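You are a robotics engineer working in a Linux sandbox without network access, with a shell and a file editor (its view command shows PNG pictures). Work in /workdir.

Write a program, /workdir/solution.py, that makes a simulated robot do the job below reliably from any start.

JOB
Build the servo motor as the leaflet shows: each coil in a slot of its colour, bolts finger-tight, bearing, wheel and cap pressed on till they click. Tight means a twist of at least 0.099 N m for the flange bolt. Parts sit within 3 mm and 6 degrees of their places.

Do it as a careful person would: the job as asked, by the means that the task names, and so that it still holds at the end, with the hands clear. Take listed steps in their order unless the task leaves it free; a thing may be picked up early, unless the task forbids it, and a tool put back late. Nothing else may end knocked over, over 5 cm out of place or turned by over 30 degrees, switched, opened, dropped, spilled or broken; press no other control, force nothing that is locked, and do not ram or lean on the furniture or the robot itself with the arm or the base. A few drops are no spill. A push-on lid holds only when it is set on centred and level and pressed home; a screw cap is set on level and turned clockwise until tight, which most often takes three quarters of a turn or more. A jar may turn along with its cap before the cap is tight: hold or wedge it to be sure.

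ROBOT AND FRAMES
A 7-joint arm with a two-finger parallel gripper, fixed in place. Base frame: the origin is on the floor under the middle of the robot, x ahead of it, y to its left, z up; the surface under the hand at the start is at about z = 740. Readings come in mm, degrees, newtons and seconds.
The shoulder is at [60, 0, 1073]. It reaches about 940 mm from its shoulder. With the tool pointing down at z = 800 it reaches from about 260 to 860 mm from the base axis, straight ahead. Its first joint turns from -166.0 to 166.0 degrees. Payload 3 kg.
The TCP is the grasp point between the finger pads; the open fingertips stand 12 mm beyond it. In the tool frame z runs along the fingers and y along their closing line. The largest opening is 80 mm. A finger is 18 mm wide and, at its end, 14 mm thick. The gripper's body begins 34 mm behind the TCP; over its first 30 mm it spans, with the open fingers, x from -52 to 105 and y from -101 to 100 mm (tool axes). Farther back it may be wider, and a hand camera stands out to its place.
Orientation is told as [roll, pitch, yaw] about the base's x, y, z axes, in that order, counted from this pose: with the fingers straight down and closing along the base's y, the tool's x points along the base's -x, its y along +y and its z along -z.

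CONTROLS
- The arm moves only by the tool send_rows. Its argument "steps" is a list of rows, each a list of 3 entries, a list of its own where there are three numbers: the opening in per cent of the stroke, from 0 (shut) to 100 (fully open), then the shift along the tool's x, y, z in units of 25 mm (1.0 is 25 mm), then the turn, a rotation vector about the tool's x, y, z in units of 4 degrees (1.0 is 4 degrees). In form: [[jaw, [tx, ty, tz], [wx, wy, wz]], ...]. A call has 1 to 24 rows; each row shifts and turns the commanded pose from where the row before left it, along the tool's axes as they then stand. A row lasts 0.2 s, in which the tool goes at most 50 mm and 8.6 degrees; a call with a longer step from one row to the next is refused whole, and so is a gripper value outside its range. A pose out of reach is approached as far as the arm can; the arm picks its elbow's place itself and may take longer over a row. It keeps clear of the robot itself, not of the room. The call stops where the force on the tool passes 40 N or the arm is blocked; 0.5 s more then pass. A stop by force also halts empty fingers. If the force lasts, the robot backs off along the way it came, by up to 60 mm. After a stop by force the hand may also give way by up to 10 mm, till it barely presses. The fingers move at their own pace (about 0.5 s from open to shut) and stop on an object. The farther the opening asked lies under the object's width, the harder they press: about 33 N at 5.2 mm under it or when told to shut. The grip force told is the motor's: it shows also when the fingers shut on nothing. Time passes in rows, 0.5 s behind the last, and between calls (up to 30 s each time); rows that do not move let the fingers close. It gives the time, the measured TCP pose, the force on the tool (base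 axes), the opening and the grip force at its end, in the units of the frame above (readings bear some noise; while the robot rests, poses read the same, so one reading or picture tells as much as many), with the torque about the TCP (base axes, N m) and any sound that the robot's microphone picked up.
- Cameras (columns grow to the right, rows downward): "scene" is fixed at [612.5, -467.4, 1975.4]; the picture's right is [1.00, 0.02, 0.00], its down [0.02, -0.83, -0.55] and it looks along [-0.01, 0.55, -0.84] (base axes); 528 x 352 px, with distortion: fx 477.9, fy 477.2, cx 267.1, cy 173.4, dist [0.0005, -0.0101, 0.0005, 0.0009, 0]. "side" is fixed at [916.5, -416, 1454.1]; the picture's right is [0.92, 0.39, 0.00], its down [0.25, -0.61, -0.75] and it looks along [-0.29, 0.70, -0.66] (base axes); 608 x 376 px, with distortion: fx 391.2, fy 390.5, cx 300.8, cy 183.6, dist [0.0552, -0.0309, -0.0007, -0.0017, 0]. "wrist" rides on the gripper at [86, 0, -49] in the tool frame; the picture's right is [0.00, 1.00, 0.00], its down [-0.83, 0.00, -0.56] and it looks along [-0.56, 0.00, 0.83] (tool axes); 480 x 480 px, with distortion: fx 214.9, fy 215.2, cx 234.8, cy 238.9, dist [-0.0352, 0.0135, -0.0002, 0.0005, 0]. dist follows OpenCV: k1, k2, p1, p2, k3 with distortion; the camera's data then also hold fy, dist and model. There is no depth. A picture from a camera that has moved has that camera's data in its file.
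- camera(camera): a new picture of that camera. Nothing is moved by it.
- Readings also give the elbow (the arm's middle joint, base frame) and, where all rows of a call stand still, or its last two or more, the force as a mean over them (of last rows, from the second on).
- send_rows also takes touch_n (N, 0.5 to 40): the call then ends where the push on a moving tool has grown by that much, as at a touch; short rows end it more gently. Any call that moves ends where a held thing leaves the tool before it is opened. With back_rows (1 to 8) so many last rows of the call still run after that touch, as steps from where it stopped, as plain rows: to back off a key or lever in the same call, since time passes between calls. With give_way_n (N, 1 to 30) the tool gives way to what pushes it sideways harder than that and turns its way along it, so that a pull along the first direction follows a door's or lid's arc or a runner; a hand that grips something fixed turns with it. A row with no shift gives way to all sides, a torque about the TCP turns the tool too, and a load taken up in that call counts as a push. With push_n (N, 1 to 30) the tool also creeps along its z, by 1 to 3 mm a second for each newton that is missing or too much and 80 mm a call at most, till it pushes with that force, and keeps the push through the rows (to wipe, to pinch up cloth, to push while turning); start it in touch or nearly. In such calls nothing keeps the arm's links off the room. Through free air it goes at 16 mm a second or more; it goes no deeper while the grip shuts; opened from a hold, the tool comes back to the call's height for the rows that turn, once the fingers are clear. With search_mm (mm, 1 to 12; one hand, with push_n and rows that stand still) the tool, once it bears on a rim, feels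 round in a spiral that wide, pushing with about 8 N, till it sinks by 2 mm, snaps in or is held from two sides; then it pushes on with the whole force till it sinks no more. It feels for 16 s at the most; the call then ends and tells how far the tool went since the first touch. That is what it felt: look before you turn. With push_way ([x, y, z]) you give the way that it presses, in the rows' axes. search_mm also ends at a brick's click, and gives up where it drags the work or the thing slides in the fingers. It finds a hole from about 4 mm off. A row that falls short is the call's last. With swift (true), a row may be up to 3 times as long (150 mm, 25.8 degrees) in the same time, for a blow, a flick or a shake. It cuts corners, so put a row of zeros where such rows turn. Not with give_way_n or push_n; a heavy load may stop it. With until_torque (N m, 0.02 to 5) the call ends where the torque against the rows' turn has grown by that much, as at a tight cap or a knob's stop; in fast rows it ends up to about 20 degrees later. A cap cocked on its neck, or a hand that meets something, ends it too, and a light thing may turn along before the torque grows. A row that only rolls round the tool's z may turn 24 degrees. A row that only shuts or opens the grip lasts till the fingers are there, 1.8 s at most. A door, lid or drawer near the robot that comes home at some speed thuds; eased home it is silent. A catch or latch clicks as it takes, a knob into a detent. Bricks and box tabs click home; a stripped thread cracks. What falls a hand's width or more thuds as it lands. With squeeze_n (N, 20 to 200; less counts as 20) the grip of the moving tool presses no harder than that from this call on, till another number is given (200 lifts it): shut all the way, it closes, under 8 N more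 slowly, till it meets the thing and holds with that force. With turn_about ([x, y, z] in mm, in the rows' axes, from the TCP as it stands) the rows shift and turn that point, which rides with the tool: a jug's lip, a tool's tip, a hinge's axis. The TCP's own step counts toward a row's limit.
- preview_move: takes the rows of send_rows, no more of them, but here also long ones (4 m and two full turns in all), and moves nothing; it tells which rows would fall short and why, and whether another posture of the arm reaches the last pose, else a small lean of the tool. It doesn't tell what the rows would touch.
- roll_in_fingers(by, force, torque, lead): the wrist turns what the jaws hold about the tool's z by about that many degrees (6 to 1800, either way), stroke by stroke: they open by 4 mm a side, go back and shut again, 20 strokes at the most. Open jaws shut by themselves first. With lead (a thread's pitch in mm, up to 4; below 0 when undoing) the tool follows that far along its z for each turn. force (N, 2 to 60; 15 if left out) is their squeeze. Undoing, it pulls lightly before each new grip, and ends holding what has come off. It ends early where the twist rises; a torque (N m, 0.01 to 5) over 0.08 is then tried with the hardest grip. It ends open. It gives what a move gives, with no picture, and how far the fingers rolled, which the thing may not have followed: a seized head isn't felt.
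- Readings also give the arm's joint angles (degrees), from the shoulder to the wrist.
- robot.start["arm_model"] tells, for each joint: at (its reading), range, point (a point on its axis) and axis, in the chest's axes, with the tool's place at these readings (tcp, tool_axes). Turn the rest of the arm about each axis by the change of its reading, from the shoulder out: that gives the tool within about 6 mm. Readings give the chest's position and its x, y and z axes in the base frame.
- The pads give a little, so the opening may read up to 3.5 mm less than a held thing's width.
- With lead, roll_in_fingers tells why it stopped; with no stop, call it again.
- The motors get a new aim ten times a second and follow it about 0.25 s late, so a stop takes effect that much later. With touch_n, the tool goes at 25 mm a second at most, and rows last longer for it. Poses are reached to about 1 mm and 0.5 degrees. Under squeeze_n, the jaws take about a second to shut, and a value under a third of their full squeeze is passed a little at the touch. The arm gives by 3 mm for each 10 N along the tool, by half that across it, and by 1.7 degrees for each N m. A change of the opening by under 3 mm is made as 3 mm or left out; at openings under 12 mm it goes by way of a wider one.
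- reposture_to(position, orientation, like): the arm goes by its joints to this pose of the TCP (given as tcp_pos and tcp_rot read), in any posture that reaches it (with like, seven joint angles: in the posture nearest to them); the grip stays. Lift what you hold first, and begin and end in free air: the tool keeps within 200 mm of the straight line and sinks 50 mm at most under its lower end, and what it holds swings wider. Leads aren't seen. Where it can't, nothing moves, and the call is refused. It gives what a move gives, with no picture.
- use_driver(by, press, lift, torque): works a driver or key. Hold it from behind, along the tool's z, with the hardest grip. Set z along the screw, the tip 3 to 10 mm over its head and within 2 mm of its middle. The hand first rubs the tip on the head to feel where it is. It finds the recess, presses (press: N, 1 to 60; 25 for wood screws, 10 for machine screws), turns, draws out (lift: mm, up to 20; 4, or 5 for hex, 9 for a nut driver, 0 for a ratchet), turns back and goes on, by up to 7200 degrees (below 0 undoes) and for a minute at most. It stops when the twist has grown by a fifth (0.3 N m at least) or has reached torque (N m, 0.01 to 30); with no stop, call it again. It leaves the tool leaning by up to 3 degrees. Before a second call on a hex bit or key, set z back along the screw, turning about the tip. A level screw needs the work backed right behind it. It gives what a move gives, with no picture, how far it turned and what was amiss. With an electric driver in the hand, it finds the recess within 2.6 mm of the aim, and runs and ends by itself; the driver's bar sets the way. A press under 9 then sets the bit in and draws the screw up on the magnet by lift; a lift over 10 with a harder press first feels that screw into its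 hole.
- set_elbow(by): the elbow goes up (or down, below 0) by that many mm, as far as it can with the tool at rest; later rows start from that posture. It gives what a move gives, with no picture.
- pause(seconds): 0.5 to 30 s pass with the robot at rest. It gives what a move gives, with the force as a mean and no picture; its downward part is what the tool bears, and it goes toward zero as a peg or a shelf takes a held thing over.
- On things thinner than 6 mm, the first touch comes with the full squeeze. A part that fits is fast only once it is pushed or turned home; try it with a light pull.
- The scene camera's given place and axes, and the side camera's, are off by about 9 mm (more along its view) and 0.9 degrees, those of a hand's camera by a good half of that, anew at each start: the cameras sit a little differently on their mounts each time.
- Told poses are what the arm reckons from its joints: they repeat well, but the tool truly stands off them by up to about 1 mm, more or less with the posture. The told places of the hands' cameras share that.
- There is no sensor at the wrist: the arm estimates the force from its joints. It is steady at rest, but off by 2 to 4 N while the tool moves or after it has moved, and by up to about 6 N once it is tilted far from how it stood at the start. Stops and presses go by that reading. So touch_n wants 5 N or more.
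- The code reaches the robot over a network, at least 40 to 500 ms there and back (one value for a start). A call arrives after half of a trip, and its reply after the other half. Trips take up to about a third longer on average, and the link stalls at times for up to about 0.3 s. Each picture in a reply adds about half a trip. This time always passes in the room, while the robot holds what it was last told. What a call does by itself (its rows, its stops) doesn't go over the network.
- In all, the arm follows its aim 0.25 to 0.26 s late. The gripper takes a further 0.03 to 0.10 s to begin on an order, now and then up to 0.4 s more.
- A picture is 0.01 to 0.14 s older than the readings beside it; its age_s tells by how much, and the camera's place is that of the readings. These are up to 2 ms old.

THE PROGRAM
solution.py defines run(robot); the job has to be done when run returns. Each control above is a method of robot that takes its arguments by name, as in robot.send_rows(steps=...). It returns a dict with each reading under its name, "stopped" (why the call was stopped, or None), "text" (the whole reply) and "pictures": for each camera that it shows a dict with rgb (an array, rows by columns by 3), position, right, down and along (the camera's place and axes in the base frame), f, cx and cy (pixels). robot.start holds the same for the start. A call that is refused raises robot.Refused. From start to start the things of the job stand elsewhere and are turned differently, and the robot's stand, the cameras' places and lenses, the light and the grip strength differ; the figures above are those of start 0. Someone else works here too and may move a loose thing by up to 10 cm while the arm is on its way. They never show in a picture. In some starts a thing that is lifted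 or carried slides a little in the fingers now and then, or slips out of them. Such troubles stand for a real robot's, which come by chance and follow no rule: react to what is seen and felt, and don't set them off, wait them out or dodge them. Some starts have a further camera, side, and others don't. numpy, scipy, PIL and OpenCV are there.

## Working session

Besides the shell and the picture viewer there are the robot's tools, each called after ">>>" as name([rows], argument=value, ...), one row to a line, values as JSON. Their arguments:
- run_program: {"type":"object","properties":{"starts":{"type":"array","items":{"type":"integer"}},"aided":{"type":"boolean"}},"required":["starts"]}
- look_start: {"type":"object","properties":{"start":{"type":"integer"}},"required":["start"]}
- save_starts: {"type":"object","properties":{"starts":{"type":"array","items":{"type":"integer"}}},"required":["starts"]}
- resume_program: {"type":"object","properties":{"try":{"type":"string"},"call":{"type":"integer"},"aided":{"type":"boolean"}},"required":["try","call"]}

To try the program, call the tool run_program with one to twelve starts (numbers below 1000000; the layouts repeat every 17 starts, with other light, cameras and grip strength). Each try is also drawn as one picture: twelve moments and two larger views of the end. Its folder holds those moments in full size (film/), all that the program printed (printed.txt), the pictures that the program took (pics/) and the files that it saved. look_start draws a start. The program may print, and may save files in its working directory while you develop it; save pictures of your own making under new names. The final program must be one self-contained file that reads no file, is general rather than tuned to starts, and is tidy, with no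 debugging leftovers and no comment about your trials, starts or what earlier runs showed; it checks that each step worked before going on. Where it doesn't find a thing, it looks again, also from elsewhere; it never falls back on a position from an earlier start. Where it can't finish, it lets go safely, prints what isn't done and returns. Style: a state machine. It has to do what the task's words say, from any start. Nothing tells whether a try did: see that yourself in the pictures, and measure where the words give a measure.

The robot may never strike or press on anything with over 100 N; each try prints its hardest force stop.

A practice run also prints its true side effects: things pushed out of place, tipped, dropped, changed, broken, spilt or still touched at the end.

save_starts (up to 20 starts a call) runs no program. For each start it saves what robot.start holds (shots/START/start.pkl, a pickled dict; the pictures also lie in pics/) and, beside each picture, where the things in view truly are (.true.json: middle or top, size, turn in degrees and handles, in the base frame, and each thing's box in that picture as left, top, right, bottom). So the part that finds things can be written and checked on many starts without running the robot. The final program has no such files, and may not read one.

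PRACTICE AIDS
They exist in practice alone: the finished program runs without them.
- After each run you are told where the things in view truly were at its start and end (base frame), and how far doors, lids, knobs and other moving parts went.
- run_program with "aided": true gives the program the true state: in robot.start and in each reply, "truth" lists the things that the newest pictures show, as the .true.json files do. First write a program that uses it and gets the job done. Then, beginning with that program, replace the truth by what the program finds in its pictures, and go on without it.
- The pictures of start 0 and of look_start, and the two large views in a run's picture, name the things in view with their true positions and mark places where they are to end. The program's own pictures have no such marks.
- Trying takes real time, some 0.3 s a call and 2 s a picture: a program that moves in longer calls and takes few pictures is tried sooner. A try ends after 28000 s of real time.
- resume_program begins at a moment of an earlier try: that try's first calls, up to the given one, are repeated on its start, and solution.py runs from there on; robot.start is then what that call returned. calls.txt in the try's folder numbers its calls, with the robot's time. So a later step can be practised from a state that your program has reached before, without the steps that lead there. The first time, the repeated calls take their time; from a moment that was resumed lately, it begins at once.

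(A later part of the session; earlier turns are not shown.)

```bash
cd /workdir && cat src/a_base.py src/b_kin.py src/c_solids.py
```

```text
"""Builds the servo motor of the leaflet.

The hand camera surveys the bench and every thing on it is fitted with a solid model. Each part is then looked at
closely, gripped in a way that is clear of its neighbours both there and at the motor, measured again in the fingers,
fitted by feel and checked. Lengths are in mm, angles in degrees, forces in N, and poses are 4 x 4 matrices.
"""
import functools

import cv2
import numpy as np
from scipy import ndimage
from scipy.optimize import least_squares
from scipy.spatial.transform import Rotation

TABLE = 740.0
X, Y, Z = np.eye(3)


# ----------------------------------------------------------------------------------------------------------- geometry

def pose(axes=np.eye(3), place=(0, 0, 0)):
    axes, place = np.asarray(axes, float), np.asarray(place, float)
    out = np.zeros(np.broadcast_shapes(axes.shape[:-2], place.shape[:-1]) + (4, 4))
    out[..., :3, :3], out[..., :3, 3], out[..., 3, 3] = axes, place, 1
    return out


def shift(*place):
    return pose(place=place[0] if len(place) == 1 else place)


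def rotation(vector):
    vector = np.array(vector, float)
    return Rotation.from_rotvec(vector.reshape(-1, 3), degrees=True).as_matrix().reshape(vector.shape[:-1] + (3, 3))


def rotation_vector(axes):
    return Rotation.from_matrix(axes.reshape(-1, 3, 3)).as_rotvec(degrees=True).reshape(axes.shape[:-2] + (3,))


def turn(axis, angle):
    return pose(rotation(np.multiply.outer(angle, axis)))


def inverse(a):
    return np.linalg.inv(a)


def carry(a, points):
    """Points (N x 3) moved by a pose, or by each of a stack of poses."""
    return points @ a[..., :3, :3].swapaxes(-1, -2) + a[..., None, :3, 3]


def length(v):
    return np.linalg.norm(v, axis=-1)


def unit(v):
    return v / np.maximum(length(v), 1e-9)[..., None]


def heading(angle):
    angle = np.radians(angle)
    return np.stack([np.cos(angle), np.sin(angle), 0 * angle], -1)


def bearing_of(v):
    return np.degrees(np.arctan2(v[..., 1], v[..., 0]))


def angle_between(a, b):
    return np.degrees(np.arccos(np.clip((unit(a) * unit(b)).sum(-1), -1, 1)))


def wrap(angle, period=360):
    return (angle + period / 2) % period - period / 2


def difference(a, b):
    """The shift and the turn, in base axes, that lead from pose a to pose b."""
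    return b[..., :3, 3] - a[..., :3, 3], rotation_vector(b[..., :3, :3] @ a[..., :3, :3].swapaxes(-1, -2))


def nudge(a, move, spin):
    return pose(rotation(spin) @ a[..., :3, :3], a[..., :3, 3] + move)


def line(a, b, step=45.0, angle=8.0):
    """Poses along the straight way from a (left out) to b."""
    move, spin = difference(a, b)
    count = int(max(1, np.ceil(length(move) / step), np.ceil(length(spin) / angle)))
    share = np.arange(1, count + 1)[:, None] / count
    return nudge(a, share * move, share * spin)


def grid(*axes):
    return np.stack(np.meshgrid(*axes, indexing='ij'), -1).reshape(-1, len(axes)).astype(float)


def spread(low, high, step):
    """The middles of equal cells, none longer than step, between low and high."""
    count = max(1, int(np.ceil((high - low) / step)))
    return low + (np.arange(count) + 0.5) * (high - low) / count


DOWN = pose(np.diag([-1.0, 1.0, -1.0]))


# --------------------------------------------------------------------------------------------------------- kinematics

class Kinematics:
    """The arm's joints, for whole stacks of postures at once."""

    def __init__(self, start):
        model = start['arm_model']
        chest = pose(np.transpose(start['chest axes']), start['chest position'])
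        self.zero = np.array(model['at'])
        self.low, self.high = np.transpose(model['range'])
        self.points = carry(chest, np.array(model['point']))
        self.axes = unit(np.array(model['axis'])) @ chest[:3, :3].T
        self.tool = chest @ pose(np.transpose(model['tool_axes']), model['tcp'])
        self.shoulder = self.points[0]

    def forward(self, q):
        """The tool's poses, and a point on each joint's axis with its direction."""
        turns = rotation((q - self.zero)[..., None] * self.axes)
        links = pose(turns, self.points - (turns @ self.points[..., None])[..., 0])
        for i in range(1, 7):
            links[:, i] = links[:, i - 1] @ links[:, i]
        axes = links[..., :3, :3]
        points = (axes @ self.points[..., None])[..., 0] + links[..., :3, 3]
        return links[:, 6] @ self.tool, points, (axes @ self.axes[..., None])[..., 0]

    def slack(self, q):
        """How far each posture is from the nearest end of a joint's range."""
        return np.minimum(q - self.low, self.high - q).min(-1)

    def guess(self, goals):
        """Elbow-up postures that face the goals."""
        out = goals[:, :3, 3] - 150 * goals[:, :3, 2] - self.shoulder
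        q = np.tile([0.0, 20, 0, 100, 0, 60, 0], (len(goals), 1))
        q[:, 0] = bearing_of(out)
        middle = (self.low[6] + self.high[6]) / 2
        yaw = np.degrees(np.arctan2(-goals[:, 0, 1] - goals[:, 1, 0], goals[:, 1, 1] - goals[:, 0, 0]))
        q[:, 6] = middle + wrap(q[:, 0] - yaw - middle)
        return np.clip(q, self.low + 5, self.high - 5)

    def solve(self, goals, q=None, settle=True, rounds=40):
        """Postures for the goals, and whether they reach them. Settling keeps the elbow up and the joints in range."""
        q = self.guess(goals) if q is None else np.array(np.broadcast_to(q, (len(goals), 7)), float)
        for i in range(rounds + 1):
            tool, points, axes = self.forward(q)
            move, spin = difference(tool, goals)
            error = np.concatenate([np.degrees(move / 300), spin], 1)
            reached = length(error) < 0.3
            if i == rounds or (reached.all() and not settle):
                return q, reached
            jacobian = np.concatenate([np.cross(axes, tool[:, None, :3, 3] - points) / 300, axes], 2).swapaxes(1, 2)
            pull = np.zeros_like(q)
            if settle and i < rounds - 8:
                pull = np.maximum(self.low + 20 - q, 0) - np.maximum(q - self.high + 20, 0)
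                pull[:, 2] -= 0.4 * q[:, 2]
            error -= (jacobian @ pull[..., None])[..., 0]
            gram = jacobian @ jacobian.swapaxes(1, 2) + 5e-4 * np.eye(6)
            step = pull + (jacobian.swapaxes(1, 2) @ np.linalg.solve(gram, error[..., None]))[..., 0]
            step *= np.minimum(1, 20 / np.maximum(abs(step).max(1, keepdims=True), 1e-9))
            q = np.clip(q + step, self.low + 1, self.high - 1)


# ------------------------------------------------------------------------------------------------------------- solids

RED, YELLOW, BLUE, COPPER, CREAM, GREY, DARK, LOOSE, MIRROR, MAT = range(10)
COLOUR_NAMES = {RED: 'red', YELLOW: 'yellow', BLUE: 'blue'}


def crossing(start, speed, low, high):
    """When straight flights enter and leave the space between two levels."""
    speed = np.where(abs(speed) < 1e-9, 1e-9, speed)
    a, b = (low - start) / speed, (high - start) / speed
    return np.minimum(a, b), np.maximum(a, b)


class Round:
    """An upright cylinder or tube. Its rims count as visible edges where 'rims' names them (t: top, b: bottom)."""

    def __init__(self, outer, bottom, top, colour, inner=0.0, at=(0, 0), rims='tb'):
        self.outer, self.inner, self.bottom, self.top = outer, inner, bottom, top
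        self.colour, self.at, self.rims = colour, np.array([at[0], at[1], 0.0]), rims

    def distance(self, p):
        radius = np.hypot(p[..., 0] - self.at[0], p[..., 1] - self.at[1])
        side = np.maximum(radius - self.outer, self.inner - radius) if self.inner else radius - self.outer
        return np.maximum(side, np.maximum(self.bottom - p[..., 2], p[..., 2] - self.top))

    def cast(self, eye, rays):
        start = eye - self.at
        a = rays[:, 0] ** 2 + rays[:, 1] ** 2 + 1e-12
        middle = -(rays[:, :2] @ start[:2]) / a
        miss = start[:2] @ start[:2] - a * middle ** 2
        half, bore = (np.sqrt(np.maximum(r * r - miss, 0) / a) for r in (self.outer, self.inner))
        enter, leave = crossing(start[2], rays[:, 2], self.bottom, self.top)
        enter, leave = np.maximum(enter, middle - half), np.minimum(leave, middle + half)
        enter = np.where(abs(enter - middle) < bore, middle + bore, enter)
        return np.where((enter < leave) & (leave > 0), enter, np.inf)

    def circle(self, radius, level, step):
        out = heading(spread(0, 360, min(30, np.degrees(step / radius))))
        return self.at + radius * out + level * Z, out

    def edges(self, step):
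        for level, way in [(self.top, 1)] * ('t' in self.rims) + [(self.bottom, -1)] * ('b' in self.rims):
            for radius, side in [(self.outer, 1)] + [(self.inner, -1)] * (self.inner > 0):
                points, out = self.circle(radius, level, step)
                yield points, np.cross(Z, out), side * out + way * Z

    def outline(self, eye, step):
        to_eye = (eye - self.at) * [1, 1, 0]
        if self.rims and length(to_eye) > self.outer:
            levels = spread(self.bottom, self.top, step)[:, None] * Z
            for side in (-1, 1):
                out = heading(bearing_of(to_eye) + side * np.degrees(np.arccos(self.outer / length(to_eye))))
                yield self.at + self.outer * out + levels, Z + 0 * levels, out + 0 * levels

    def faces(self, step):
        for level in spread(self.bottom, self.top, step):
            yield self.circle(self.outer, level, step)
        for radius in spread(self.inner, self.outer, step):
            for level, way in ((self.top, Z), (self.bottom, -Z)):
                points, _ = self.circle(radius, level, step)
                yield points, way + 0 * points


class Prism:
    """An upright convex prism, its corners given anticlockwise."""

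    def __init__(self, corners, bottom, top, colour, rims='tb'):
        self.corners = np.c_[np.array(corners, float), np.zeros(len(corners))]
        self.sides = np.roll(self.corners, -1, 0) - self.corners
        self.normals = unit(np.cross(self.sides, Z))
        self.offsets = (self.normals * self.corners).sum(1)
        self.bottom, self.top, self.colour, self.rims = bottom, top, colour, rims

    def distance(self, p):
        out = np.maximum(self.bottom - p[..., 2], p[..., 2] - self.top)
        for normal, offset in zip(self.normals, self.offsets):
            out = np.maximum(out, p[..., 0] * normal[0] + p[..., 1] * normal[1] - offset)
        return out

    def cast(self, eye, rays):
        enter, leave = crossing(eye[2], rays[:, 2], self.bottom, self.top)
        a, b = crossing(self.normals @ eye, rays @ self.normals.T, -1e6, self.offsets)
        enter, leave = np.maximum(enter, a.max(1)), np.minimum(leave, b.min(1))
        return np.where((enter < leave) & (leave > 0), enter, np.inf)

    def along(self, i, step):
        return self.corners[i] + spread(0, 1, step / length(self.sides[i]))[:, None] * self.sides[i]

    def edges(self, step):
        levels = spread(self.bottom, self.top, step)[:, None] * Z
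        for i in range(len(self.corners) if self.rims else 0):
            points = self.along(i, step)
            for level, way in [(self.top, 1)] * ('t' in self.rims) + [(self.bottom, -1)] * ('b' in self.rims):
                yield points + level * Z, unit(self.sides[i]) + 0 * points, self.normals[i] + way * Z + 0 * points
            yield self.corners[i] + levels, Z + 0 * levels, self.normals[i] + self.normals[i - 1] + 0 * levels

    def outline(self, eye, step):
        return ()

    def faces(self, step):
        for i, normal in enumerate(self.normals):
            points = (self.along(i, step) + spread(self.bottom, self.top, step)[:, None, None] * Z).reshape(-1, 3)
            yield points, normal + 0 * points
        low, high = self.corners.min(0), self.corners.max(0)
        cells = grid(spread(low[0], high[0], step), spread(low[1], high[1], step), [0])
        cells = cells[(cells @ self.normals.T < self.offsets).all(1)]
        yield cells + self.top * Z, Z + 0 * cells
        yield cells + self.bottom * Z, -Z + 0 * cells


def block(x0, x1, y0, y1, bottom, top, colour, rims='tb'):
    return Prism([(x0, y0), (x1, y0), (x1, y1), (x0, y1)], bottom, top, colour, rims)


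def wedge(x0, x1, half0, half1, bottom, top, colour, rims='tb'):
    return Prism([(x0, -half0), (x1, -half1), (x1, half1), (x0, half0)], bottom, top, colour, rims)


def joined(groups):
    return [np.concatenate(column) for column in zip(*groups)]


class Model:
    """The shape and the colours of one kind of thing, upright on its foot. It looks the same turned by 'period'."""

    def __init__(self, name, pieces, period, step, shiny=False):
        self.name, self.pieces, self.period, self.step = name, pieces, period, step
        points, normals, colours = joined((p, n, np.full(len(p), piece.colour))
                                          for piece in pieces for p, n in piece.faces(1.6 * step))
        colours[shiny & (normals[:, 2] == 0)] = MIRROR
        bare = self.distance(points + 0.3 * normals) > 0.1
        self.points, self.normals, self.colours = points[bare], normals[bare], colours[bare]
        edges = joined(edge for piece in pieces for edge in piece.edges(step))
        bare = self.distance(edges[0] + 0.3 * edges[2]) > 0.1
        self.edges = [column[bare] for column in edges]
        self.shell = np.concatenate([self.points, self.edges[0]])
        self.middle = (self.shell.min(0) + self.shell.max(0)) / 2
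        self.radius = length(self.shell - self.middle).max()
        self.height = self.shell[:, 2].max()

    def distance(self, p):
        out = self.pieces[0].distance(p)
        for piece in self.pieces[1:]:
            out = np.minimum(out, piece.distance(p))
        return out

    def cast(self, eye, rays):
        return np.min([piece.cast(eye, rays) for piece in self.pieces], 0)

    def contours(self, eye):
        """Points of all edges and outlines, their directions, and the way out of the solid at each."""
        return joined([self.edges] + [edge for piece in self.pieces for edge in piece.outline(eye, self.step)])


class Thing:
    """A model at a pose in the room, with the pictures that have shown it there."""

    def __init__(self, model, at, views=(), score=0.0):
        self.model, self.pose, self.views, self.score = model, at, list(views), score

    @property
    def middle(self):
        return self.pose[:3, :3] @ self.model.middle + self.pose[:3, 3]

    @property
    def tilt(self):
        return angle_between(self.pose[:3, 2], Z)

    def distance(self, points, within=30.0):
        """How far points are from the solid; all that is farther than 'within' counts as that far."""
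        out = np.full(points.shape[:-1], within)
        offset = points - self.middle
        near = np.einsum('...i,...i', offset, offset) < (self.model.radius + within) ** 2
        if near.any():
            out[near] = np.minimum(within, self.model.distance(carry(inverse(self.pose), points[near])))
        return out

    def cast(self, eye, rays):
        """How far rays of unit length go till they meet the solid."""
        out = np.full(len(rays), np.inf)
        offset = self.middle - eye
        near = offset @ offset - np.maximum(rays @ offset, 0) ** 2 < self.model.radius ** 2
        if near.any():
            axes = self.pose[:3, :3]
            out[near] = self.model.cast((eye - self.pose[:3, 3]) @ axes, rays[near] @ axes)
        return out
```

```bash
cd /workdir && cat src/d_hand.py src/d_models.py src/e_view.py src/f_calib.py
```

```text
# ----------------------------------------------------------------------------------------------------------- the hand

CAMERA_MOUNT = pose(np.transpose([[0, 1, 0], [-0.8269, 0, -0.5623], [-0.5623, 0, 0.8269]]), (86, 0, -48))
FINGERTIP = 12.0
FINGER_SECTIONS = np.array([[12, 9, 0, 14], [-8, 9, 0, 17], [-22, 10.5, 8, 26], [-35, 10.5, 0, 26]])
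"""A finger's cross-sections: level, half width, and how far its inner and outer faces are behind the pad."""


def finger_corners(opening, side):
    return np.array([[[x, side * (opening / 2 + y), level] for x, y in
                      ((-half, inner), (half, inner), (half, outer), (-half, outer))]
                     for level, half, inner, outer in FINGER_SECTIONS])


def hand_outlines(opening):
    """The corners of the convex pieces of the hand that show in its camera's pictures."""
    yield grid([-18, 20], [-101, 101], [-34, -45])
    for side in (-1, 1):
        corners = finger_corners(opening, side)
        for i in range(len(corners) - 1):
            yield corners[i:i + 2].reshape(-1, 3)


# --------------------------------------------------------------------------------------------------------- the things

LUG_RADIUS = 65.7
LUG_PLACES = LUG_RADIUS * heading(np.arange(45, 360, 90))


def coil_model(colour):
    pieces = [wedge(-7.5, 4, 8, 12.3, 3, 53, COPPER), wedge(4, 10.5, 13.2, 15.5, 45, 61, colour)]
    pieces += [wedge(-10.5, -7.5, 8.3, 9.1, *span) for span in ((0, 10, colour), (10, 45, GREY), (45, 56, colour))]
    pieces += [wedge(4, 10.5, 13.2, 15.5, *span) for span in ((0, 10, colour), (10, 45, GREY))]
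    return Model(COLOUR_NAMES[colour] + ' coil', pieces, 360, 2.0)


COILS = {colour: coil_model(colour) for colour in COLOUR_NAMES}
RING = Model('busbar ring', [Round(40.5, 0, 13.5, LOOSE, 27)], 0, 3.0)
ROTOR = Model('rotor', [Round(6, 0, 46, GREY), Round(25, 46, 81, GREY), Round(8, 81, 108, GREY),
                        Round(6, 108, 127, GREY), Round(4, 127, 141, GREY)], 0, 2.5, shiny=True)
BEARING = Model('bearing', [Round(16, 0, 10, GREY, 13), Round(13, 0, 9.9, DARK, 9, rims=''), Round(9, 0, 10, GREY, 6)],
                0, 1.8, shiny=True)
REAR = Model('rear housing', [Round(56.3, 0, 37, GREY, rims='t'), Round(62, 0, 30, GREY, 50, rims=''),
                              Round(22, 37, 52, GREY, 6.5)]
             + [Round(9, 0, 37, GREY, 4.5, at) for at in LUG_PLACES], 90, 3.0)
BOLT = Model('bolt', [Round(3.7, 0, 22, LOOSE), Round(3.7, 22, 47, LOOSE), Round(7.8, 47, 49, LOOSE),
                      Round(6.8, 49, 57, LOOSE)], 0, 1.5)
WHEEL = Model('wheel', [Round(14, 0, 9, LOOSE, 4)], 0, 1.8)
CAP = Model('cap', [Round(27, 0, 32, RED, rims='b'), Round(25.8, 32, 34, RED, rims='t')], 0, 3.0)

HOUSING = Model('housing', [block(-90, 90, -90, 90, 0, 9, GREY), block(-70, 70, -70, 70, 39, 49, GREY),
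                            Round(53.5, 49, 95, GREY, 51, rims='t'), Round(58, 49, 91, GREY, 53, rims=''),
                            Round(62.3, 49, 83, GREY, 57, rims=''), Round(25.5, 49, 60, GREY, 16.5, rims='t'),
                            Round(16.5, 39, 49.5, GREY, 7, rims='t')]
                + [Round(9, 49, 91, GREY, 3.6, at, 't') for at in LUG_PLACES]
                + [Round(7, 9, 54, GREY, at=at, rims='') for at in grid([-60, 60], [-60, 60])]
                + [Round(7, 9, 15, GREY, at=at, rims='t') for at in grid([-80, 80], [-80, 80])], 90, 4.0)
TRAY = Model('tray', [block(-107, 107, -99.5, 99.5, 0, 3.5, GREY, 'b')]
             + [block(*wall, 0, 11.5, GREY, 't') for wall in ((-107, 107, -99.5, -97), (-107, 107, 97, 99.5),
                                                            (-107, -104.5, -99, 99), (104.5, 107, -99, 99))], 180, 5.0)
RACK = Model('rack', [block(-92, 92, -16, 16, 0, 3, CREAM)], 180, 4.0)
POST = Model('rack post', [Round(11, 0, 29.5, CREAM, 4.2, rims='t')], 0, 2.5)
STAND = Model('rotor stand', [block(-34, 34, -34, 34, 0, 3, CREAM), Round(22, 3, 39, CREAM, 6.75, rims='t')], 90, 3.0)
LEAFLET = Model('leaflet', [Prism([(0, 0), (1, 0), (156, 270), (155, 270)], 0, 420, CREAM),
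                            Prism([(4, 0), (200, 0), (158, 268)], 0, 420, MIRROR, rims='')], 360, 7.0)


# ----------------------------------------------------------------------------------------------------------- pictures

MAT_TINT = np.array([0.82, 1.0, 0.87])


def ramp(value, low, high):
    return np.clip((value - low) / (high - low), 0, 1)


def balanced(rgb):
    """A picture without its colour cast, judged by the green mat of the bench."""
    pixels = rgb[::4, ::4].reshape(-1, 3).astype(np.float32)
    green = pixels[(pixels[:, 1] > 50) & (pixels[:, 1] > 1.03 * pixels[:, ::2].max(1))]
    if len(green) < 0.04 * len(pixels):
        return rgb
    gains = MAT_TINT / np.median(green / green[:, 1:2], 0)
    return np.minimum(rgb * (gains / gains.min()), 255).astype(np.uint8)


def classify(rgb):
    """How well each pixel goes with each of the colours, from 0 to 1."""
    hue, strength, light = cv2.split(cv2.cvtColor(rgb.astype(np.float32), cv2.COLOR_RGB2HSV))

    def near(middle, half, soft):
        return ramp(abs(wrap(hue - middle)), half + soft, half)

    chroma = strength * light
    vivid = ramp(strength, 0.28, 0.45) * ramp(chroma, 10, 25)
    mat = near(140, 40, 15) * ramp(strength, 0.07, 0.16) * ramp(chroma, 4, 10)
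    grey = (1 - mat) * (1 - vivid)
    layers = [near(358, 10, 8) * vivid, near(52, 12, 8) * vivid, near(218, 17, 12) * vivid,
              near(22, 13, 10) * vivid + 0.6 * grey * ramp(light, 50, 25), grey * ramp(light, 70, 130), grey,
              grey * ramp(light, 170, 90), 1 - mat, 1 - 0.3 * mat, mat]
    return (255 * np.minimum(np.stack(layers, -1), 1)).astype(np.uint8)


def slopes(rgb, blur):
    """Per pixel: the products xx, xy and yy of the colour slopes, summed over the channels."""
    image = cv2.GaussianBlur(np.sqrt(rgb.astype(np.float32) + 4), (0, 0), blur)
    gx, gy = cv2.Scharr(image, -1, 1, 0) / 32, cv2.Scharr(image, -1, 0, 1) / 32
    return np.stack([np.einsum('ijk,ijk->ij', a, b) for a, b in ((gx, gx), (gx, gy), (gy, gy))], -1)


def sample(image, pixels):
    flat = pixels.reshape(-1, 2).astype(np.float32)
    table = np.resize(flat, (-(-len(flat) // 256), 256, 2))
    values = cv2.remap(image, table, None, cv2.INTER_LINEAR).reshape((-1,) + image.shape[2:])
    return values[:len(flat)].reshape(pixels.shape[:-1] + image.shape[2:])


class View:
    """A picture without its lens distortion, and where it was taken from."""

    def __init__(self, picture, tool=None, opening=0.0):
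        self.lens = np.array([[picture['f'], 0, picture['cx']], [0, picture.get('fy', picture['f']), picture['cy']],
                              [0, 0, 1.0]])
        self.size = picture['rgb'].shape[1::-1]
        maps = cv2.initUndistortRectifyMap(self.lens, np.array(picture.get('dist', [0.0] * 5)), None, self.lens,
                                           self.size, cv2.CV_32FC1)
        self.rgb = cv2.remap(balanced(np.ascontiguousarray(picture['rgb'])), *maps, cv2.INTER_CUBIC)
        self.frame = cv2.remap(np.ones(self.rgb.shape[:2], np.uint8), *maps, cv2.INTER_NEAREST)
        self.camera = pose(np.c_[picture['right'], picture['down'], picture['along']], picture['position'])
        self.tool, self.opening, self.clear, self.held = tool, opening, self.frame, None

    def mount(self, on_tool):
        """Sets where the camera rides on the tool, and blanks out the hand."""
        self.camera, clear = self.tool @ on_tool, self.frame.copy()
        for corners in hand_outlines(self.opening):
            cv2.fillConvexPoly(clear, cv2.convexHull(self.project(carry(self.tool, corners))[0].astype(np.int32)), 0)
        self.clear = cv2.erode(clear, np.ones((5, 5), np.uint8), borderValue=0)

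    @property
    def eye(self):
        return self.camera[:3, 3]

    @functools.lru_cache(maxsize=40)
    def features(self):
        return classify(cv2.GaussianBlur(self.rgb, (0, 0), 0.6)), slopes(self.rgb, 0.55)

    def project(self, points):
        local = (points - self.eye) @ (self.camera[:3, :3] @ self.lens.T)
        return local[..., :2] / np.maximum(local[..., 2:], 1), local[..., 2]

    def rays(self, pixels):
        return unit(np.c_[pixels, np.ones(len(pixels))] @ inverse(self.lens).T @ self.camera[:3, :3].T)

    def covers(self, points):
        pixels, depth = self.project(points)
        column, row = np.clip(pixels.round(), 0, np.subtract(self.size, 1)).astype(int).T
        return (depth > 20) & (self.clear[row, column] > 0)

    def sees(self, points, things):
        """Which of the points are in the picture with none of the things in front of them."""
        seen = self.covers(points)
        for thing in things:
            offsets = points[seen] - self.eye
            seen[seen] = thing.cast(self.eye, unit(offsets)) > length(offsets)
        return seen


def landmark_pairs(views):
    """Spots that two views have in common: rows of both views' numbers and both rays, in camera axes."""
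    finder = cv2.SIFT_create(nfeatures=1200, contrastThreshold=0.012, enable_precise_upscale=True)
    spots, rows = [], []
    for view in views:
        keys, codes = finder.detectAndCompute(cv2.cvtColor(view.rgb, cv2.COLOR_RGB2GRAY), view.clear)
        spots.append((np.array([(*key.pt, 1) for key in keys]) @ inverse(view.lens).T, codes))
    for i, (rays, codes) in enumerate(spots):
        for j, (other_rays, other_codes) in enumerate(spots[:i]):
            if length(views[i].eye - views[j].eye) < 450:
                rows += [(i, j, *rays[best.queryIdx], *other_rays[best.trainIdx])
                         for best, second in cv2.BFMatcher().knnMatch(codes, other_codes, k=2)
                         if best.distance < 0.72 * second.distance]
    return np.array(rows)


def calibrate(views):
    """Finds how the camera truly sits on the hand, so that the rays to common spots meet. Gives also the spots."""
    pairs = landmark_pairs(views)
    tools = np.array([view.tool for view in views])
    first, second = pairs[:, :2].astype(int).T

    def rays(change):
        cameras = tools @ nudge(CAMERA_MOUNT, change[:3], change[3:])
        one, two = cameras[first], cameras[second]
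        return one, two, (one[:, :3, :3] @ pairs[:, 2:5, None])[..., 0], (two[:, :3, :3] @ pairs[:, 5:, None])[..., 0]

    def misses(change):
        one, two, a, b = rays(change)
        base = two[:, :3, 3] - one[:, :3, 3]
        slope_a = (np.cross(base, b)[:, None] @ one[:, :3, :2])[:, 0]
        slope_b = (np.cross(base, a)[:, None] @ two[:, :3, :2])[:, 0]
        return views[0].lens[0, 0] * (np.cross(base, b) * a).sum(1) / np.hypot(length(slope_a), length(slope_b))

    change = np.zeros(6)
    for limit, scale in ((12, 2.0), (3, 0.5), (1.5, 0.3)):
        good = abs(misses(change)) < limit
        change = least_squares(lambda c: np.r_[misses(c)[good], 0.02 * c], change, loss='soft_l1', f_scale=scale).x
    one, two, a, b = rays(change)
    across = np.cross(a, b)
    reach = (np.cross(two[:, :3, 3] - one[:, :3, 3], b) * across).sum(1) / (across ** 2).sum(1)
    good = (abs(misses(change)) < 0.8) & (reach > 0) & (angle_between(a, b) > 7)
    return nudge(CAMERA_MOUNT, change[:3], change[3:]), (one[:, :3, 3] + reach[:, None] * a)[good]
```

```bash
cd /workdir && cat src/g_fit.py src/h_search.py src/i_world.py
```

```text
# ------------------------------------------------------------------------------------------------ fitting the models

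def visible_contours(thing, view, others):
    points, ways, outs = thing.model.contours(carry(inverse(thing.pose), view.eye[None])[0])
    seen = view.sees(carry(thing.pose, points + 0.3 * outs), [thing, *others])
    return points[seen], ways[seen]


def visible_faces(thing, view, others):
    """Which of a thing's surface points show in a view, and how many pixels each stands for."""
    model = thing.model
    points, normals = carry(thing.pose, model.points), model.normals @ thing.pose[:3, :3].T
    facing = (unit(view.eye - points) * normals).sum(1)
    seen = np.flatnonzero(facing > 0.1)
    seen = seen[view.sees(points[seen] + 0.2 * normals[seen], [thing, *others])]
    return seen, facing[seen] * (1.4 * model.step * view.lens[0, 0] / view.project(points[seen])[1]) ** 2


def contrast_across(view, pixels, across):
    xx, xy, yy = np.moveaxis(sample(view.features()[1], pixels), -1, 0)
    nx, ny = across[..., 0], across[..., 1]
    return np.sqrt(np.maximum((xx - yy) * (nx * nx - ny * ny) + 4 * xy * nx * ny, 0))


def grope(thing, views, others, doubt, axes=np.eye(3), rounds=5, tries=120):
    """Tries poses at random around a thing's own, ever nearer to the best, for its colours and edges to agree."""
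    random, model = np.random.default_rng(0), thing.model
    centre, start, change, width = shift(model.middle), thing.pose, np.zeros(6), np.array(doubt, float)
    for i in range(rounds):
        if i % 3 == 0:
            probes = []
            for view in views:
                (faces, areas), (edges, ways) = visible_faces(thing, view, others), visible_contours(thing, view, others)
                if len(faces) > 4 and len(edges) > 4:
                    faces, some = random.choice(faces, 60, p=areas / areas.sum()), random.choice(len(edges), 90)
                    ends = view.project(carry(thing.pose, np.stack([edges[some], edges[some] + ways[some]])))[0]
                    probes.append((view, np.r_[model.points[faces], edges[some]], model.colours[faces],
                                   unit(ends[1] - ends[0]) @ [[0, 1], [-1, 0]], np.sqrt(areas.sum())))
            if not probes:
                return
        changes = change + width * random.normal(size=(tries, 6)) * (np.arange(tries) > 0)[:, None]
        poses = nudge(start @ centre, changes[:, :3] @ axes.T, changes[:, 3:] @ axes.T) @ inverse(centre)
        merit = -0.004 * ((changes / doubt) ** 2).sum(1)
        for view, points, colours, across, size in probes:
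            pixels = view.project(carry(poses, points))[0]
            column, row = np.clip(pixels[:, :60].round(), 0, np.subtract(view.size, 1)).astype(int).transpose(2, 0, 1)
            agree = view.features()[0][row, column, colours].mean(1) / 255
            agree += ramp(contrast_across(view, pixels[:, 60:], across), 0.1, 0.8).mean(1)
            merit += agree * size / sum(probe[4] for probe in probes)
        best = np.argsort(merit)[::-1][:tries // 12]
        change = np.average(changes[best], 0, np.arange(len(best), 0, -1) ** 2)
        width = 0.25 * width + 0.7 * changes[best].std(0)
        thing.pose = nudge(start @ centre, axes @ change[:3], axes @ change[3:]) @ inverse(centre)


def nearest_edges(view, points, ways, window):
    """For model edges in the room: their normals in the picture, the way in pixels to a like edge, and its contrast."""
    pixels, depth = view.project(points)
    along = view.project(points + ways)[0] - pixels
    across = unit(along) @ [[0, 1], [-1, 0]]
    step = max(0.5, window / 4)
    offsets = np.arange(-np.ceil(2 * window / step) - 1, np.ceil(2 * window / step) + 2) * step
    contrast = contrast_across(view, pixels[:, None] + offsets[:, None] * across[:, None], across[:, None])
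    before, middle, after = contrast[:, :-2], contrast[:, 1:-1], contrast[:, 2:]
    merit = (middle >= before) * (middle > after) * middle / (middle + 0.7) * np.exp(-offsets[1:-1] ** 2 / window ** 2)
    best = np.arange(len(points)), merit.argmax(1)
    bend = np.maximum(2 * middle[best] - before[best] - after[best], 1e-6)
    found = offsets[1:-1][best[1]] + step * np.clip((after[best] - before[best]) / (2 * bend), -0.5, 0.5)
    extent = np.minimum(length(along) * depth / view.lens[0, 0], 1)
    return across, found, ramp(middle[best], 0.12, 0.7) * (merit[best] > 0), extent


def edge_equations(thing, view, contours, window):
    """How edges move in the picture with a shift and a turn of the thing, how far they should, and their weights."""
    points, ways = carry(thing.pose, contours[0]), contours[1] @ thing.pose[:3, :3].T
    across, found, contrast, extent = nearest_edges(view, points, ways, window)
    local = (points - view.eye) @ view.camera[:3, :3]
    scale = view.lens[0, 0] / local[:, 2:]
    slope = scale * np.c_[across, -(across * local[:, :2]).sum(1) / local[:, 2]] @ view.camera[:3, :3].T
    rows = np.c_[slope, np.radians(np.cross(points - thing.middle, slope))]
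    share = np.minimum(thing.model.step * scale[:, 0] * extent / 6, 1)
    return rows, found, share * contrast / (0.4 ** 2 + 0.1 * window ** 2 + found ** 2)


def fit(thing, views, others, doubt, windows=(2, 1.3, 1, 1), axes=np.eye(3), prior=None):
    """Moves a thing till its edges lie on those in the views, and gives how sure its pose is then.

    'doubt' tells how far it may be from the prior pose: in shifts along the given axes and in turns about them.
    """
    frame = np.kron(np.eye(2), axes)
    firmness = frame @ np.diag(1 / np.square(doubt, dtype=float)) @ frame.T
    prior, centre = thing.pose if prior is None else prior, shift(thing.model.middle)
    for i, window in enumerate(windows):
        if i % 2 == 0:
            contours = [visible_contours(thing, view, others) for view in views]
        normal, right = firmness.copy(), firmness @ np.concatenate(difference(thing.pose @ centre, prior @ centre))
        for view, seen in zip(views, contours):
            if len(seen[0]) > 5:
                rows, found, weights = edge_equations(thing, view, seen, window)
                normal += rows.T @ (weights[:, None] * rows)
                right += rows.T @ (weights * found)
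        change = np.linalg.solve(normal, right)
        thing.pose = nudge(thing.pose @ centre, change[:3], change[3:]) @ inverse(centre)
    return np.sqrt(np.diag(frame.T @ inverse(normal) @ frame))


def agreement(thing, view, others):
    """How well a view bears a thing out, in its edges and in its colours, and how many pixels of it show there."""
    model, axes = thing.model, thing.pose[:3, :3]
    (seen, areas), contours = visible_faces(thing, view, others), visible_contours(thing, view, others)
    if len(seen) < 5 or len(contours[0]) < 5:
        return 0.0, 0.0, 0.0
    pixels, depth = view.project(carry(thing.pose, model.points[seen]))
    colours = sample(view.features()[0], pixels)[np.arange(len(pixels)), model.colours[seen]] / 255
    parts = [(colours * areas)[part].sum() / areas[part].sum()
             for part in (model.colours[seen] == colour for colour in set(model.colours[seen]))
             if areas[part].sum() > 0.08 * areas.sum()]
    _, found, contrast, extent = nearest_edges(view, carry(thing.pose, contours[0]), contours[1] @ axes.T, 1.0)
    edges = np.average(contrast * np.exp(-(found / (0.9 + 40 / depth.mean())) ** 2), weights=extent + 1e-6)
    return edges, np.mean(parts), areas.sum()


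def rate(thing, views, others):
    """How well the views bear a thing out, from 0 to 1; None where they do not show its place."""
    edges, colours, areas = np.transpose([agreement(thing, view, others) for view in views] or [(0, 0, 0)])
    return np.average(edges * colours, weights=areas) if areas.sum() > 40 else None


def best_views(thing, views, others, count=6):
    """The views that show most of a thing."""
    points = carry(thing.pose, thing.model.shell[::max(1, len(thing.model.shell) // 40)])
    worth = [view.sees(points, others).mean() ** 2 / length(view.eye - thing.middle) for view in views]
    return [views[i] for i in np.argsort(worth)[::-1][:count] if worth[i] > 0.08 * max(worth)]


# ---------------------------------------------------------------------------------------------------------- searching

CELL, LEVEL, LEVELS, EDGE_WAYS = 2.0, 3.0, 37, 6
CHANNELS = MAT + 1 + EDGE_WAYS


class Stack:
    """The views laid over each other on level planes above the bench.

    What truly lies on a plane shows sharp there. Each cell holds its colours and its edges, by direction.
    """

    def __init__(self, views, things, frame, sides):
        self.frame = frame @ shift(-sides[0] / 2, -sides[1] / 2, 0)
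        self.size = int(sides[0] / CELL), int(sides[1] / CELL)
        self.cells = np.zeros((LEVELS, self.size[1], self.size[0], CHANNELS), np.uint8)
        self.filled, self.sources = set(), []
        places = carry(self.frame, grid(spread(0, sides[0], 20), spread(0, sides[1], 20), [0]))
        for view in views:
            if view.covers(places).any():
                rays = view.rays(grid(np.arange(0, view.size[1], 2), np.arange(0, view.size[0], 2))[:, ::-1] + 0.5)
                reach = np.min([thing.cast(view.eye, rays) for thing in things] + [np.full(len(rays), 1e4)], 0)
                floor, weight = (cv2.resize(values.reshape(view.size[1] // 2, -1).astype(np.float32), view.size,
                                            interpolation=cv2.INTER_NEAREST)
                                 for values in (view.eye[2] + reach * rays[:, 2], np.maximum(-rays[:, 2], 0) ** 4))
                for thing in things:
                    for pixel in view.project(carry(thing.pose, visible_contours(thing, view, things)[0]))[0]:
                        cv2.circle(weight, pixel.round().astype(int), 2, 0, -1)
                weight *= view.clear * (300 / max(view.eye[2] - TABLE, 100)) ** 2
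                self.sources.append((view, floor, np.dstack([view.rgb * weight[..., None], weight])))

    def level(self, k):
        if k not in self.filled:
            self.filled.add(k)
            origin, total = self.frame[:3, 3] + k * LEVEL * Z, np.zeros((*self.size[::-1], 4), np.float32)
            for view, floor, image in self.sources:
                if view.eye[2] > origin[2] + 20:
                    warp = view.lens @ view.camera[:3, :3].T @ np.c_[CELL * self.frame[:3, :2], origin - view.eye]
                    shown = cv2.copyTo(image, (floor < origin[2] + 2.5).view(np.uint8))
                    total += cv2.warpPerspective(shown, warp, self.size, flags=cv2.INTER_LINEAR | cv2.WARP_INVERSE_MAP)
            mean, known = total[..., :3] / (total[..., 3:] + 1e-6), total[..., 3:] > 0.01
            xx, xy, yy = cv2.split(cv2.GaussianBlur(slopes(mean, 0.5), (0, 0), 0.6))
            edges = [np.sqrt(np.maximum((yy - xx) * np.cos(2 * a) - 2 * xy * np.sin(2 * a), 0))
                     for a in np.arange(EDGE_WAYS, dtype=np.float32) * np.pi / EDGE_WAYS]
            inside = cv2.erode(known.view(np.uint8), np.ones((5, 5), np.uint8))[..., None]
            self.cells[k, ..., :MAT + 1] = classify(mean) * known
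            self.cells[k, ..., MAT + 1:] = 255 * ramp(np.dstack(edges), 0.1, 0.9) * inside
        return self.cells[k]

    def places(self, mask):
        return carry(self.frame, CELL * np.argwhere(mask)[:, ::-1] @ np.eye(2, 3))

    def offsets(self, points, channels):
        steps = np.round(points / [CELL, CELL, LEVEL]).astype(np.int32)
        return ((steps[..., 2] * self.size[1] + steps[..., 1]) * self.size[0] + steps[..., 0]) * CHANNELS + channels

    def search(self, model, ups, seeds, count):
        """The likeliest poses of a model that rests on one of the seeds with one of its 'ups' pointing up."""
        poses, points, channels = templates(model, ups)
        seeds = carry(inverse(self.frame), seeds)
        for k in np.unique(np.add.outer(np.unique((points[..., 2] / LEVEL).round()), (0, 1, 2, 3))):
            self.level(int(k))
        offsets, starts, flat = self.offsets(points, channels), self.offsets(seeds, 0), self.cells.reshape(-1)

        def total(ways, spots, columns):
            return sum(flat.take(column[ways] + starts[spots], mode='clip').astype(np.int32) for column in columns)

        def leading(sums, keep):
            return np.argpartition(sums, -keep)[-keep:] if len(sums) > keep else np.arange(len(sums))

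        first = [leading(total(way, slice(None), offsets.T[:12]), 200000 // len(poses)) for way in range(len(poses))]
        ways, spots = np.repeat(np.arange(len(poses)), len(first[0])), np.concatenate(first)
        kept = leading(total(ways, spots, offsets.T[:36]), 20000)
        ways, spots = ways[kept], spots[kept]
        sums, out = total(ways, spots, offsets.T), []
        while len(out) < count and sums.any():
            i = sums.argmax()
            out.append(Thing(model, self.frame @ shift(seeds[spots[i]]) @ poses[ways[i]]))
            facing = poses[:, :3, 2 if model.period == 0 else 0:3]
            alike = (facing * facing[ways[i]]).sum(1).min(1) > 0.85
            rivals = sum(length(thing.middle - out[-1].middle) < 0.6 * model.radius for thing in out)
            sums[(length(seeds[spots] - seeds[spots[i]]) < 0.5 * model.radius) & (alike[ways] | (rivals >= 5))] = 0
        return out


def upright(up):
    """The least turn that brings a direction to point up."""
    axis = np.cross(up, Z)
    return turn(unit(axis) if length(axis) > 1e-6 else X, angle_between(np.array(up, float), Z))


@functools.lru_cache(maxsize=None)
def templates(model, ups):
    """Resting poses of a model over the origin, with points that show from above and the channel that each wants."""
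    random, out = np.random.default_rng(0), []
    for up in ups:
        thing = Thing(model, upright(np.array(up)))
        thing.pose = shift(-thing.middle * [1, 1, 0] - Z * carry(thing.pose, model.shell)[:, 2].min()) @ thing.pose
        eye, axes = 2000 * Z, thing.pose[:3, :3]

        def showing(points):
            return (thing.cast(eye, unit(points - eye)) > length(points - eye)) & (points[:, 2] < (LEVELS - 4) * LEVEL)

        edges, ways, outs = model.contours(carry(inverse(thing.pose), eye[None])[0])
        edges, ways, faces = carry(thing.pose, edges), ways @ axes.T, carry(thing.pose, model.points)
        sharp = random.choice(np.flatnonzero(showing(edges + 0.3 * outs @ axes.T) & (abs(ways[:, 2]) < 0.8)), 64)
        plain = random.choice(np.flatnonzero(showing(faces + 0.5 * Z) & (model.normals @ axes[2] > 0.3)), 36)
        beside = np.concatenate([edges[sharp] + side * unit(np.cross(ways[sharp], Z)) for side in (-5, 5)])
        beside = random.choice(beside[np.isinf(thing.cast(eye, unit(beside - eye)))], 24)
        points, order = np.r_[edges[sharp], faces[plain], beside], random.permutation(124)
        period = model.period if abs(up[2]) == 1 else 360
        for yaw in spread(0, period, min(18, np.degrees(4.5 / model.radius))):
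            channels = MAT + 1 + np.round((bearing_of(ways[sharp]) + yaw) / 180 * EDGE_WAYS).astype(int) % EDGE_WAYS
            out.append(((turn(Z, yaw) @ thing.pose)[None], carry(turn(Z, yaw), points)[None, order],
                        np.r_[channels, model.colours[plain], [MAT] * 24][None, order]))
    return joined(out)


# ---------------------------------------------------------------------------------------------------------- the bench

def directions(count):
    """Directions spread evenly over all ways."""
    level = spread(-1, 1, 2 / count)
    return heading(137.508 * np.arange(len(level))) * np.sqrt(1 - level ** 2)[:, None] + level[:, None] * Z


def frozen(rows):
    return tuple(tuple(float(v) for v in row) for row in unit(np.array(rows, float)))


STANDING = frozen([Z])
ANYHOW = frozen(directions(110))
LEANING = frozen([(np.sin(a), 0, np.cos(a)) for a in np.radians(np.arange(15, 166, 15))])
RESTS = {HOUSING: [STANDING], TRAY: [STANDING], RACK: [STANDING], POST: [STANDING], STAND: [STANDING],
         LEAFLET: [frozen([Y])], REAR: [STANDING], RING: [STANDING, LEANING[:3]], BEARING: [STANDING, LEANING[:6]],
         WHEEL: [STANDING, LEANING[:6]], CAP: [frozen([Z, X]), LEANING[:5]],
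         ROTOR: [frozen([Z, X, (1, 0, 0.41), (1, 0, -0.36)])],
         BOLT: [frozen([(1, 0, 0.08), -Z]), frozen([(1, 0, -0.3), (1, 0, 0.4)])],
         **{coil: [frozen([Z, X, -X, (-0.29, 1, 0), (-0.29, -1, 0)]), ANYHOW] for coil in COILS.values()}}
"""For each model, which of its directions may point up: first as it rests by itself, then as it may lean."""
PLAUSIBLE = 0.3
RANGE = 1080.0


def overlap(thing, others):
    """The share of a thing that lies within any of the others or under the bench's top."""
    points = carry(thing.pose, thing.model.points - 1.5 * thing.model.normals)
    return np.any([other.distance(points, 1.0) < 0 for other in others] + [points[:, 2] < TABLE - 3], 0).mean()


class Bench:
    """What stands where."""

    def __init__(self):
        self.fixed, self.loose, self.fitted = [], [], []
        self.outline = None

    def things(self, *but):
        return [thing for thing in self.fixed + self.fitted + self.loose if thing not in but]

    def margin(self, points):
        """How far points are inside the bench's edge."""
        return -self.outline.distance(points * [1, 1, 0])

    def ground(self, places):
        """The places, set on top of the fixed thing that stands there."""
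        eye = places.mean(0) + 1e5 * Z
        rays, out = unit(places * [1, 1, 0] + TABLE * Z - eye), places * [1, 1, 0] + TABLE * Z
        for thing in self.fixed + self.fitted:
            out[:, 2] = np.maximum(out[:, 2], eye[2] + rays[:, 2] * thing.cast(eye, rays))
        return out

    def trace_outline(self, views, around):
        stack = Stack(views, [], shift(*around[:2], TABLE), (2 * RANGE, 2 * RANGE))
        patches, _ = ndimage.label(ndimage.binary_opening(stack.level(0)[..., MAT] > 128, np.ones((5, 5))))
        mat = stack.places(patches == 1 + np.bincount(patches.ravel())[1:].argmax())
        mat = mat[length(mat - around * [1, 1, 0] - TABLE * Z) < RANGE, :2].astype(np.float32)
        self.outline = Prism(cv2.approxPolyDP(cv2.convexHull(mat), 4, True)[:, 0], -1e4, 1e4, MAT)

    def stack(self, views):
        middle, sides, angle = cv2.minAreaRect(self.outline.corners[:, :2].astype(np.float32))
        return Stack(views, self.things(), shift(*middle, TABLE) @ turn(Z, angle), np.add(sides, 80))

    def seeds(self, stack, model):
        """Places on the bench over which the model's middle might be."""
        loose = np.max([stack.level(k)[..., LOOSE] for k in (1, 4) + (27,) * (model is ROTOR)], 0) > 110
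        colour = next((c for c in COLOUR_NAMES if c in model.colours), None)
        if colour is not None:
            loose = np.max([stack.level(k)[..., colour] for k in (2, 6, 11, 15, 18)], 0) > 100
            loose = cv2.distanceTransform(np.uint8(~loose), cv2.DIST_L2, 3) * CELL < 24
        else:
            loose = cv2.distanceTransform(np.uint8(~loose), cv2.DIST_L2, 3) * CELL < (30 if model is RING else 6)
        places = stack.places(loose)[::2 if model.radius > 100 else 1]
        places = places[self.margin(places) > (-150 if model is LEAFLET else 0)]
        places = self.ground(places) if len(places) else places
        return places[places[:, 2] < TABLE + 16]

    def candidates(self, stack, views, model, count):
        """Poses of the model that the stack suggests, fitted to the views and rated by them."""
        seeds, others, out = self.seeds(stack, model), self.things(), []
        for tier, ups in enumerate(RESTS[model] if len(seeds) else []):
            for thing in stack.search(model, ups, seeds[::3 if ups is ANYHOW else 1], count):
                if overlap(thing, others) < 0.4:
                    thing.views = best_views(thing, views, others)
                    doubt = (3, 3, 2, 10, 10, 10) if tier else (3, 3, 1, 1.5, 1.5, 10)
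                    grope(thing, thing.views[:4], others, doubt)
                    fit(thing, thing.views, others, doubt)
                    thing.score = (rate(thing, thing.views, others) or 0) * (0.93 if tier else 1)
                    out.append(thing)
        return sorted(out, key=lambda thing: -thing.score)

    def find(self, stack, views, model, wanted, into):
        """Adds up to so many things of a model to one of the lists."""
        found = 0
        for thing in self.candidates(stack, views, model, 4 + 4 * wanted):
            if found < wanted and thing.score > PLAUSIBLE and overlap(thing, self.things()) < 0.12:
                into.append(thing)
                found += 1
        return found
```

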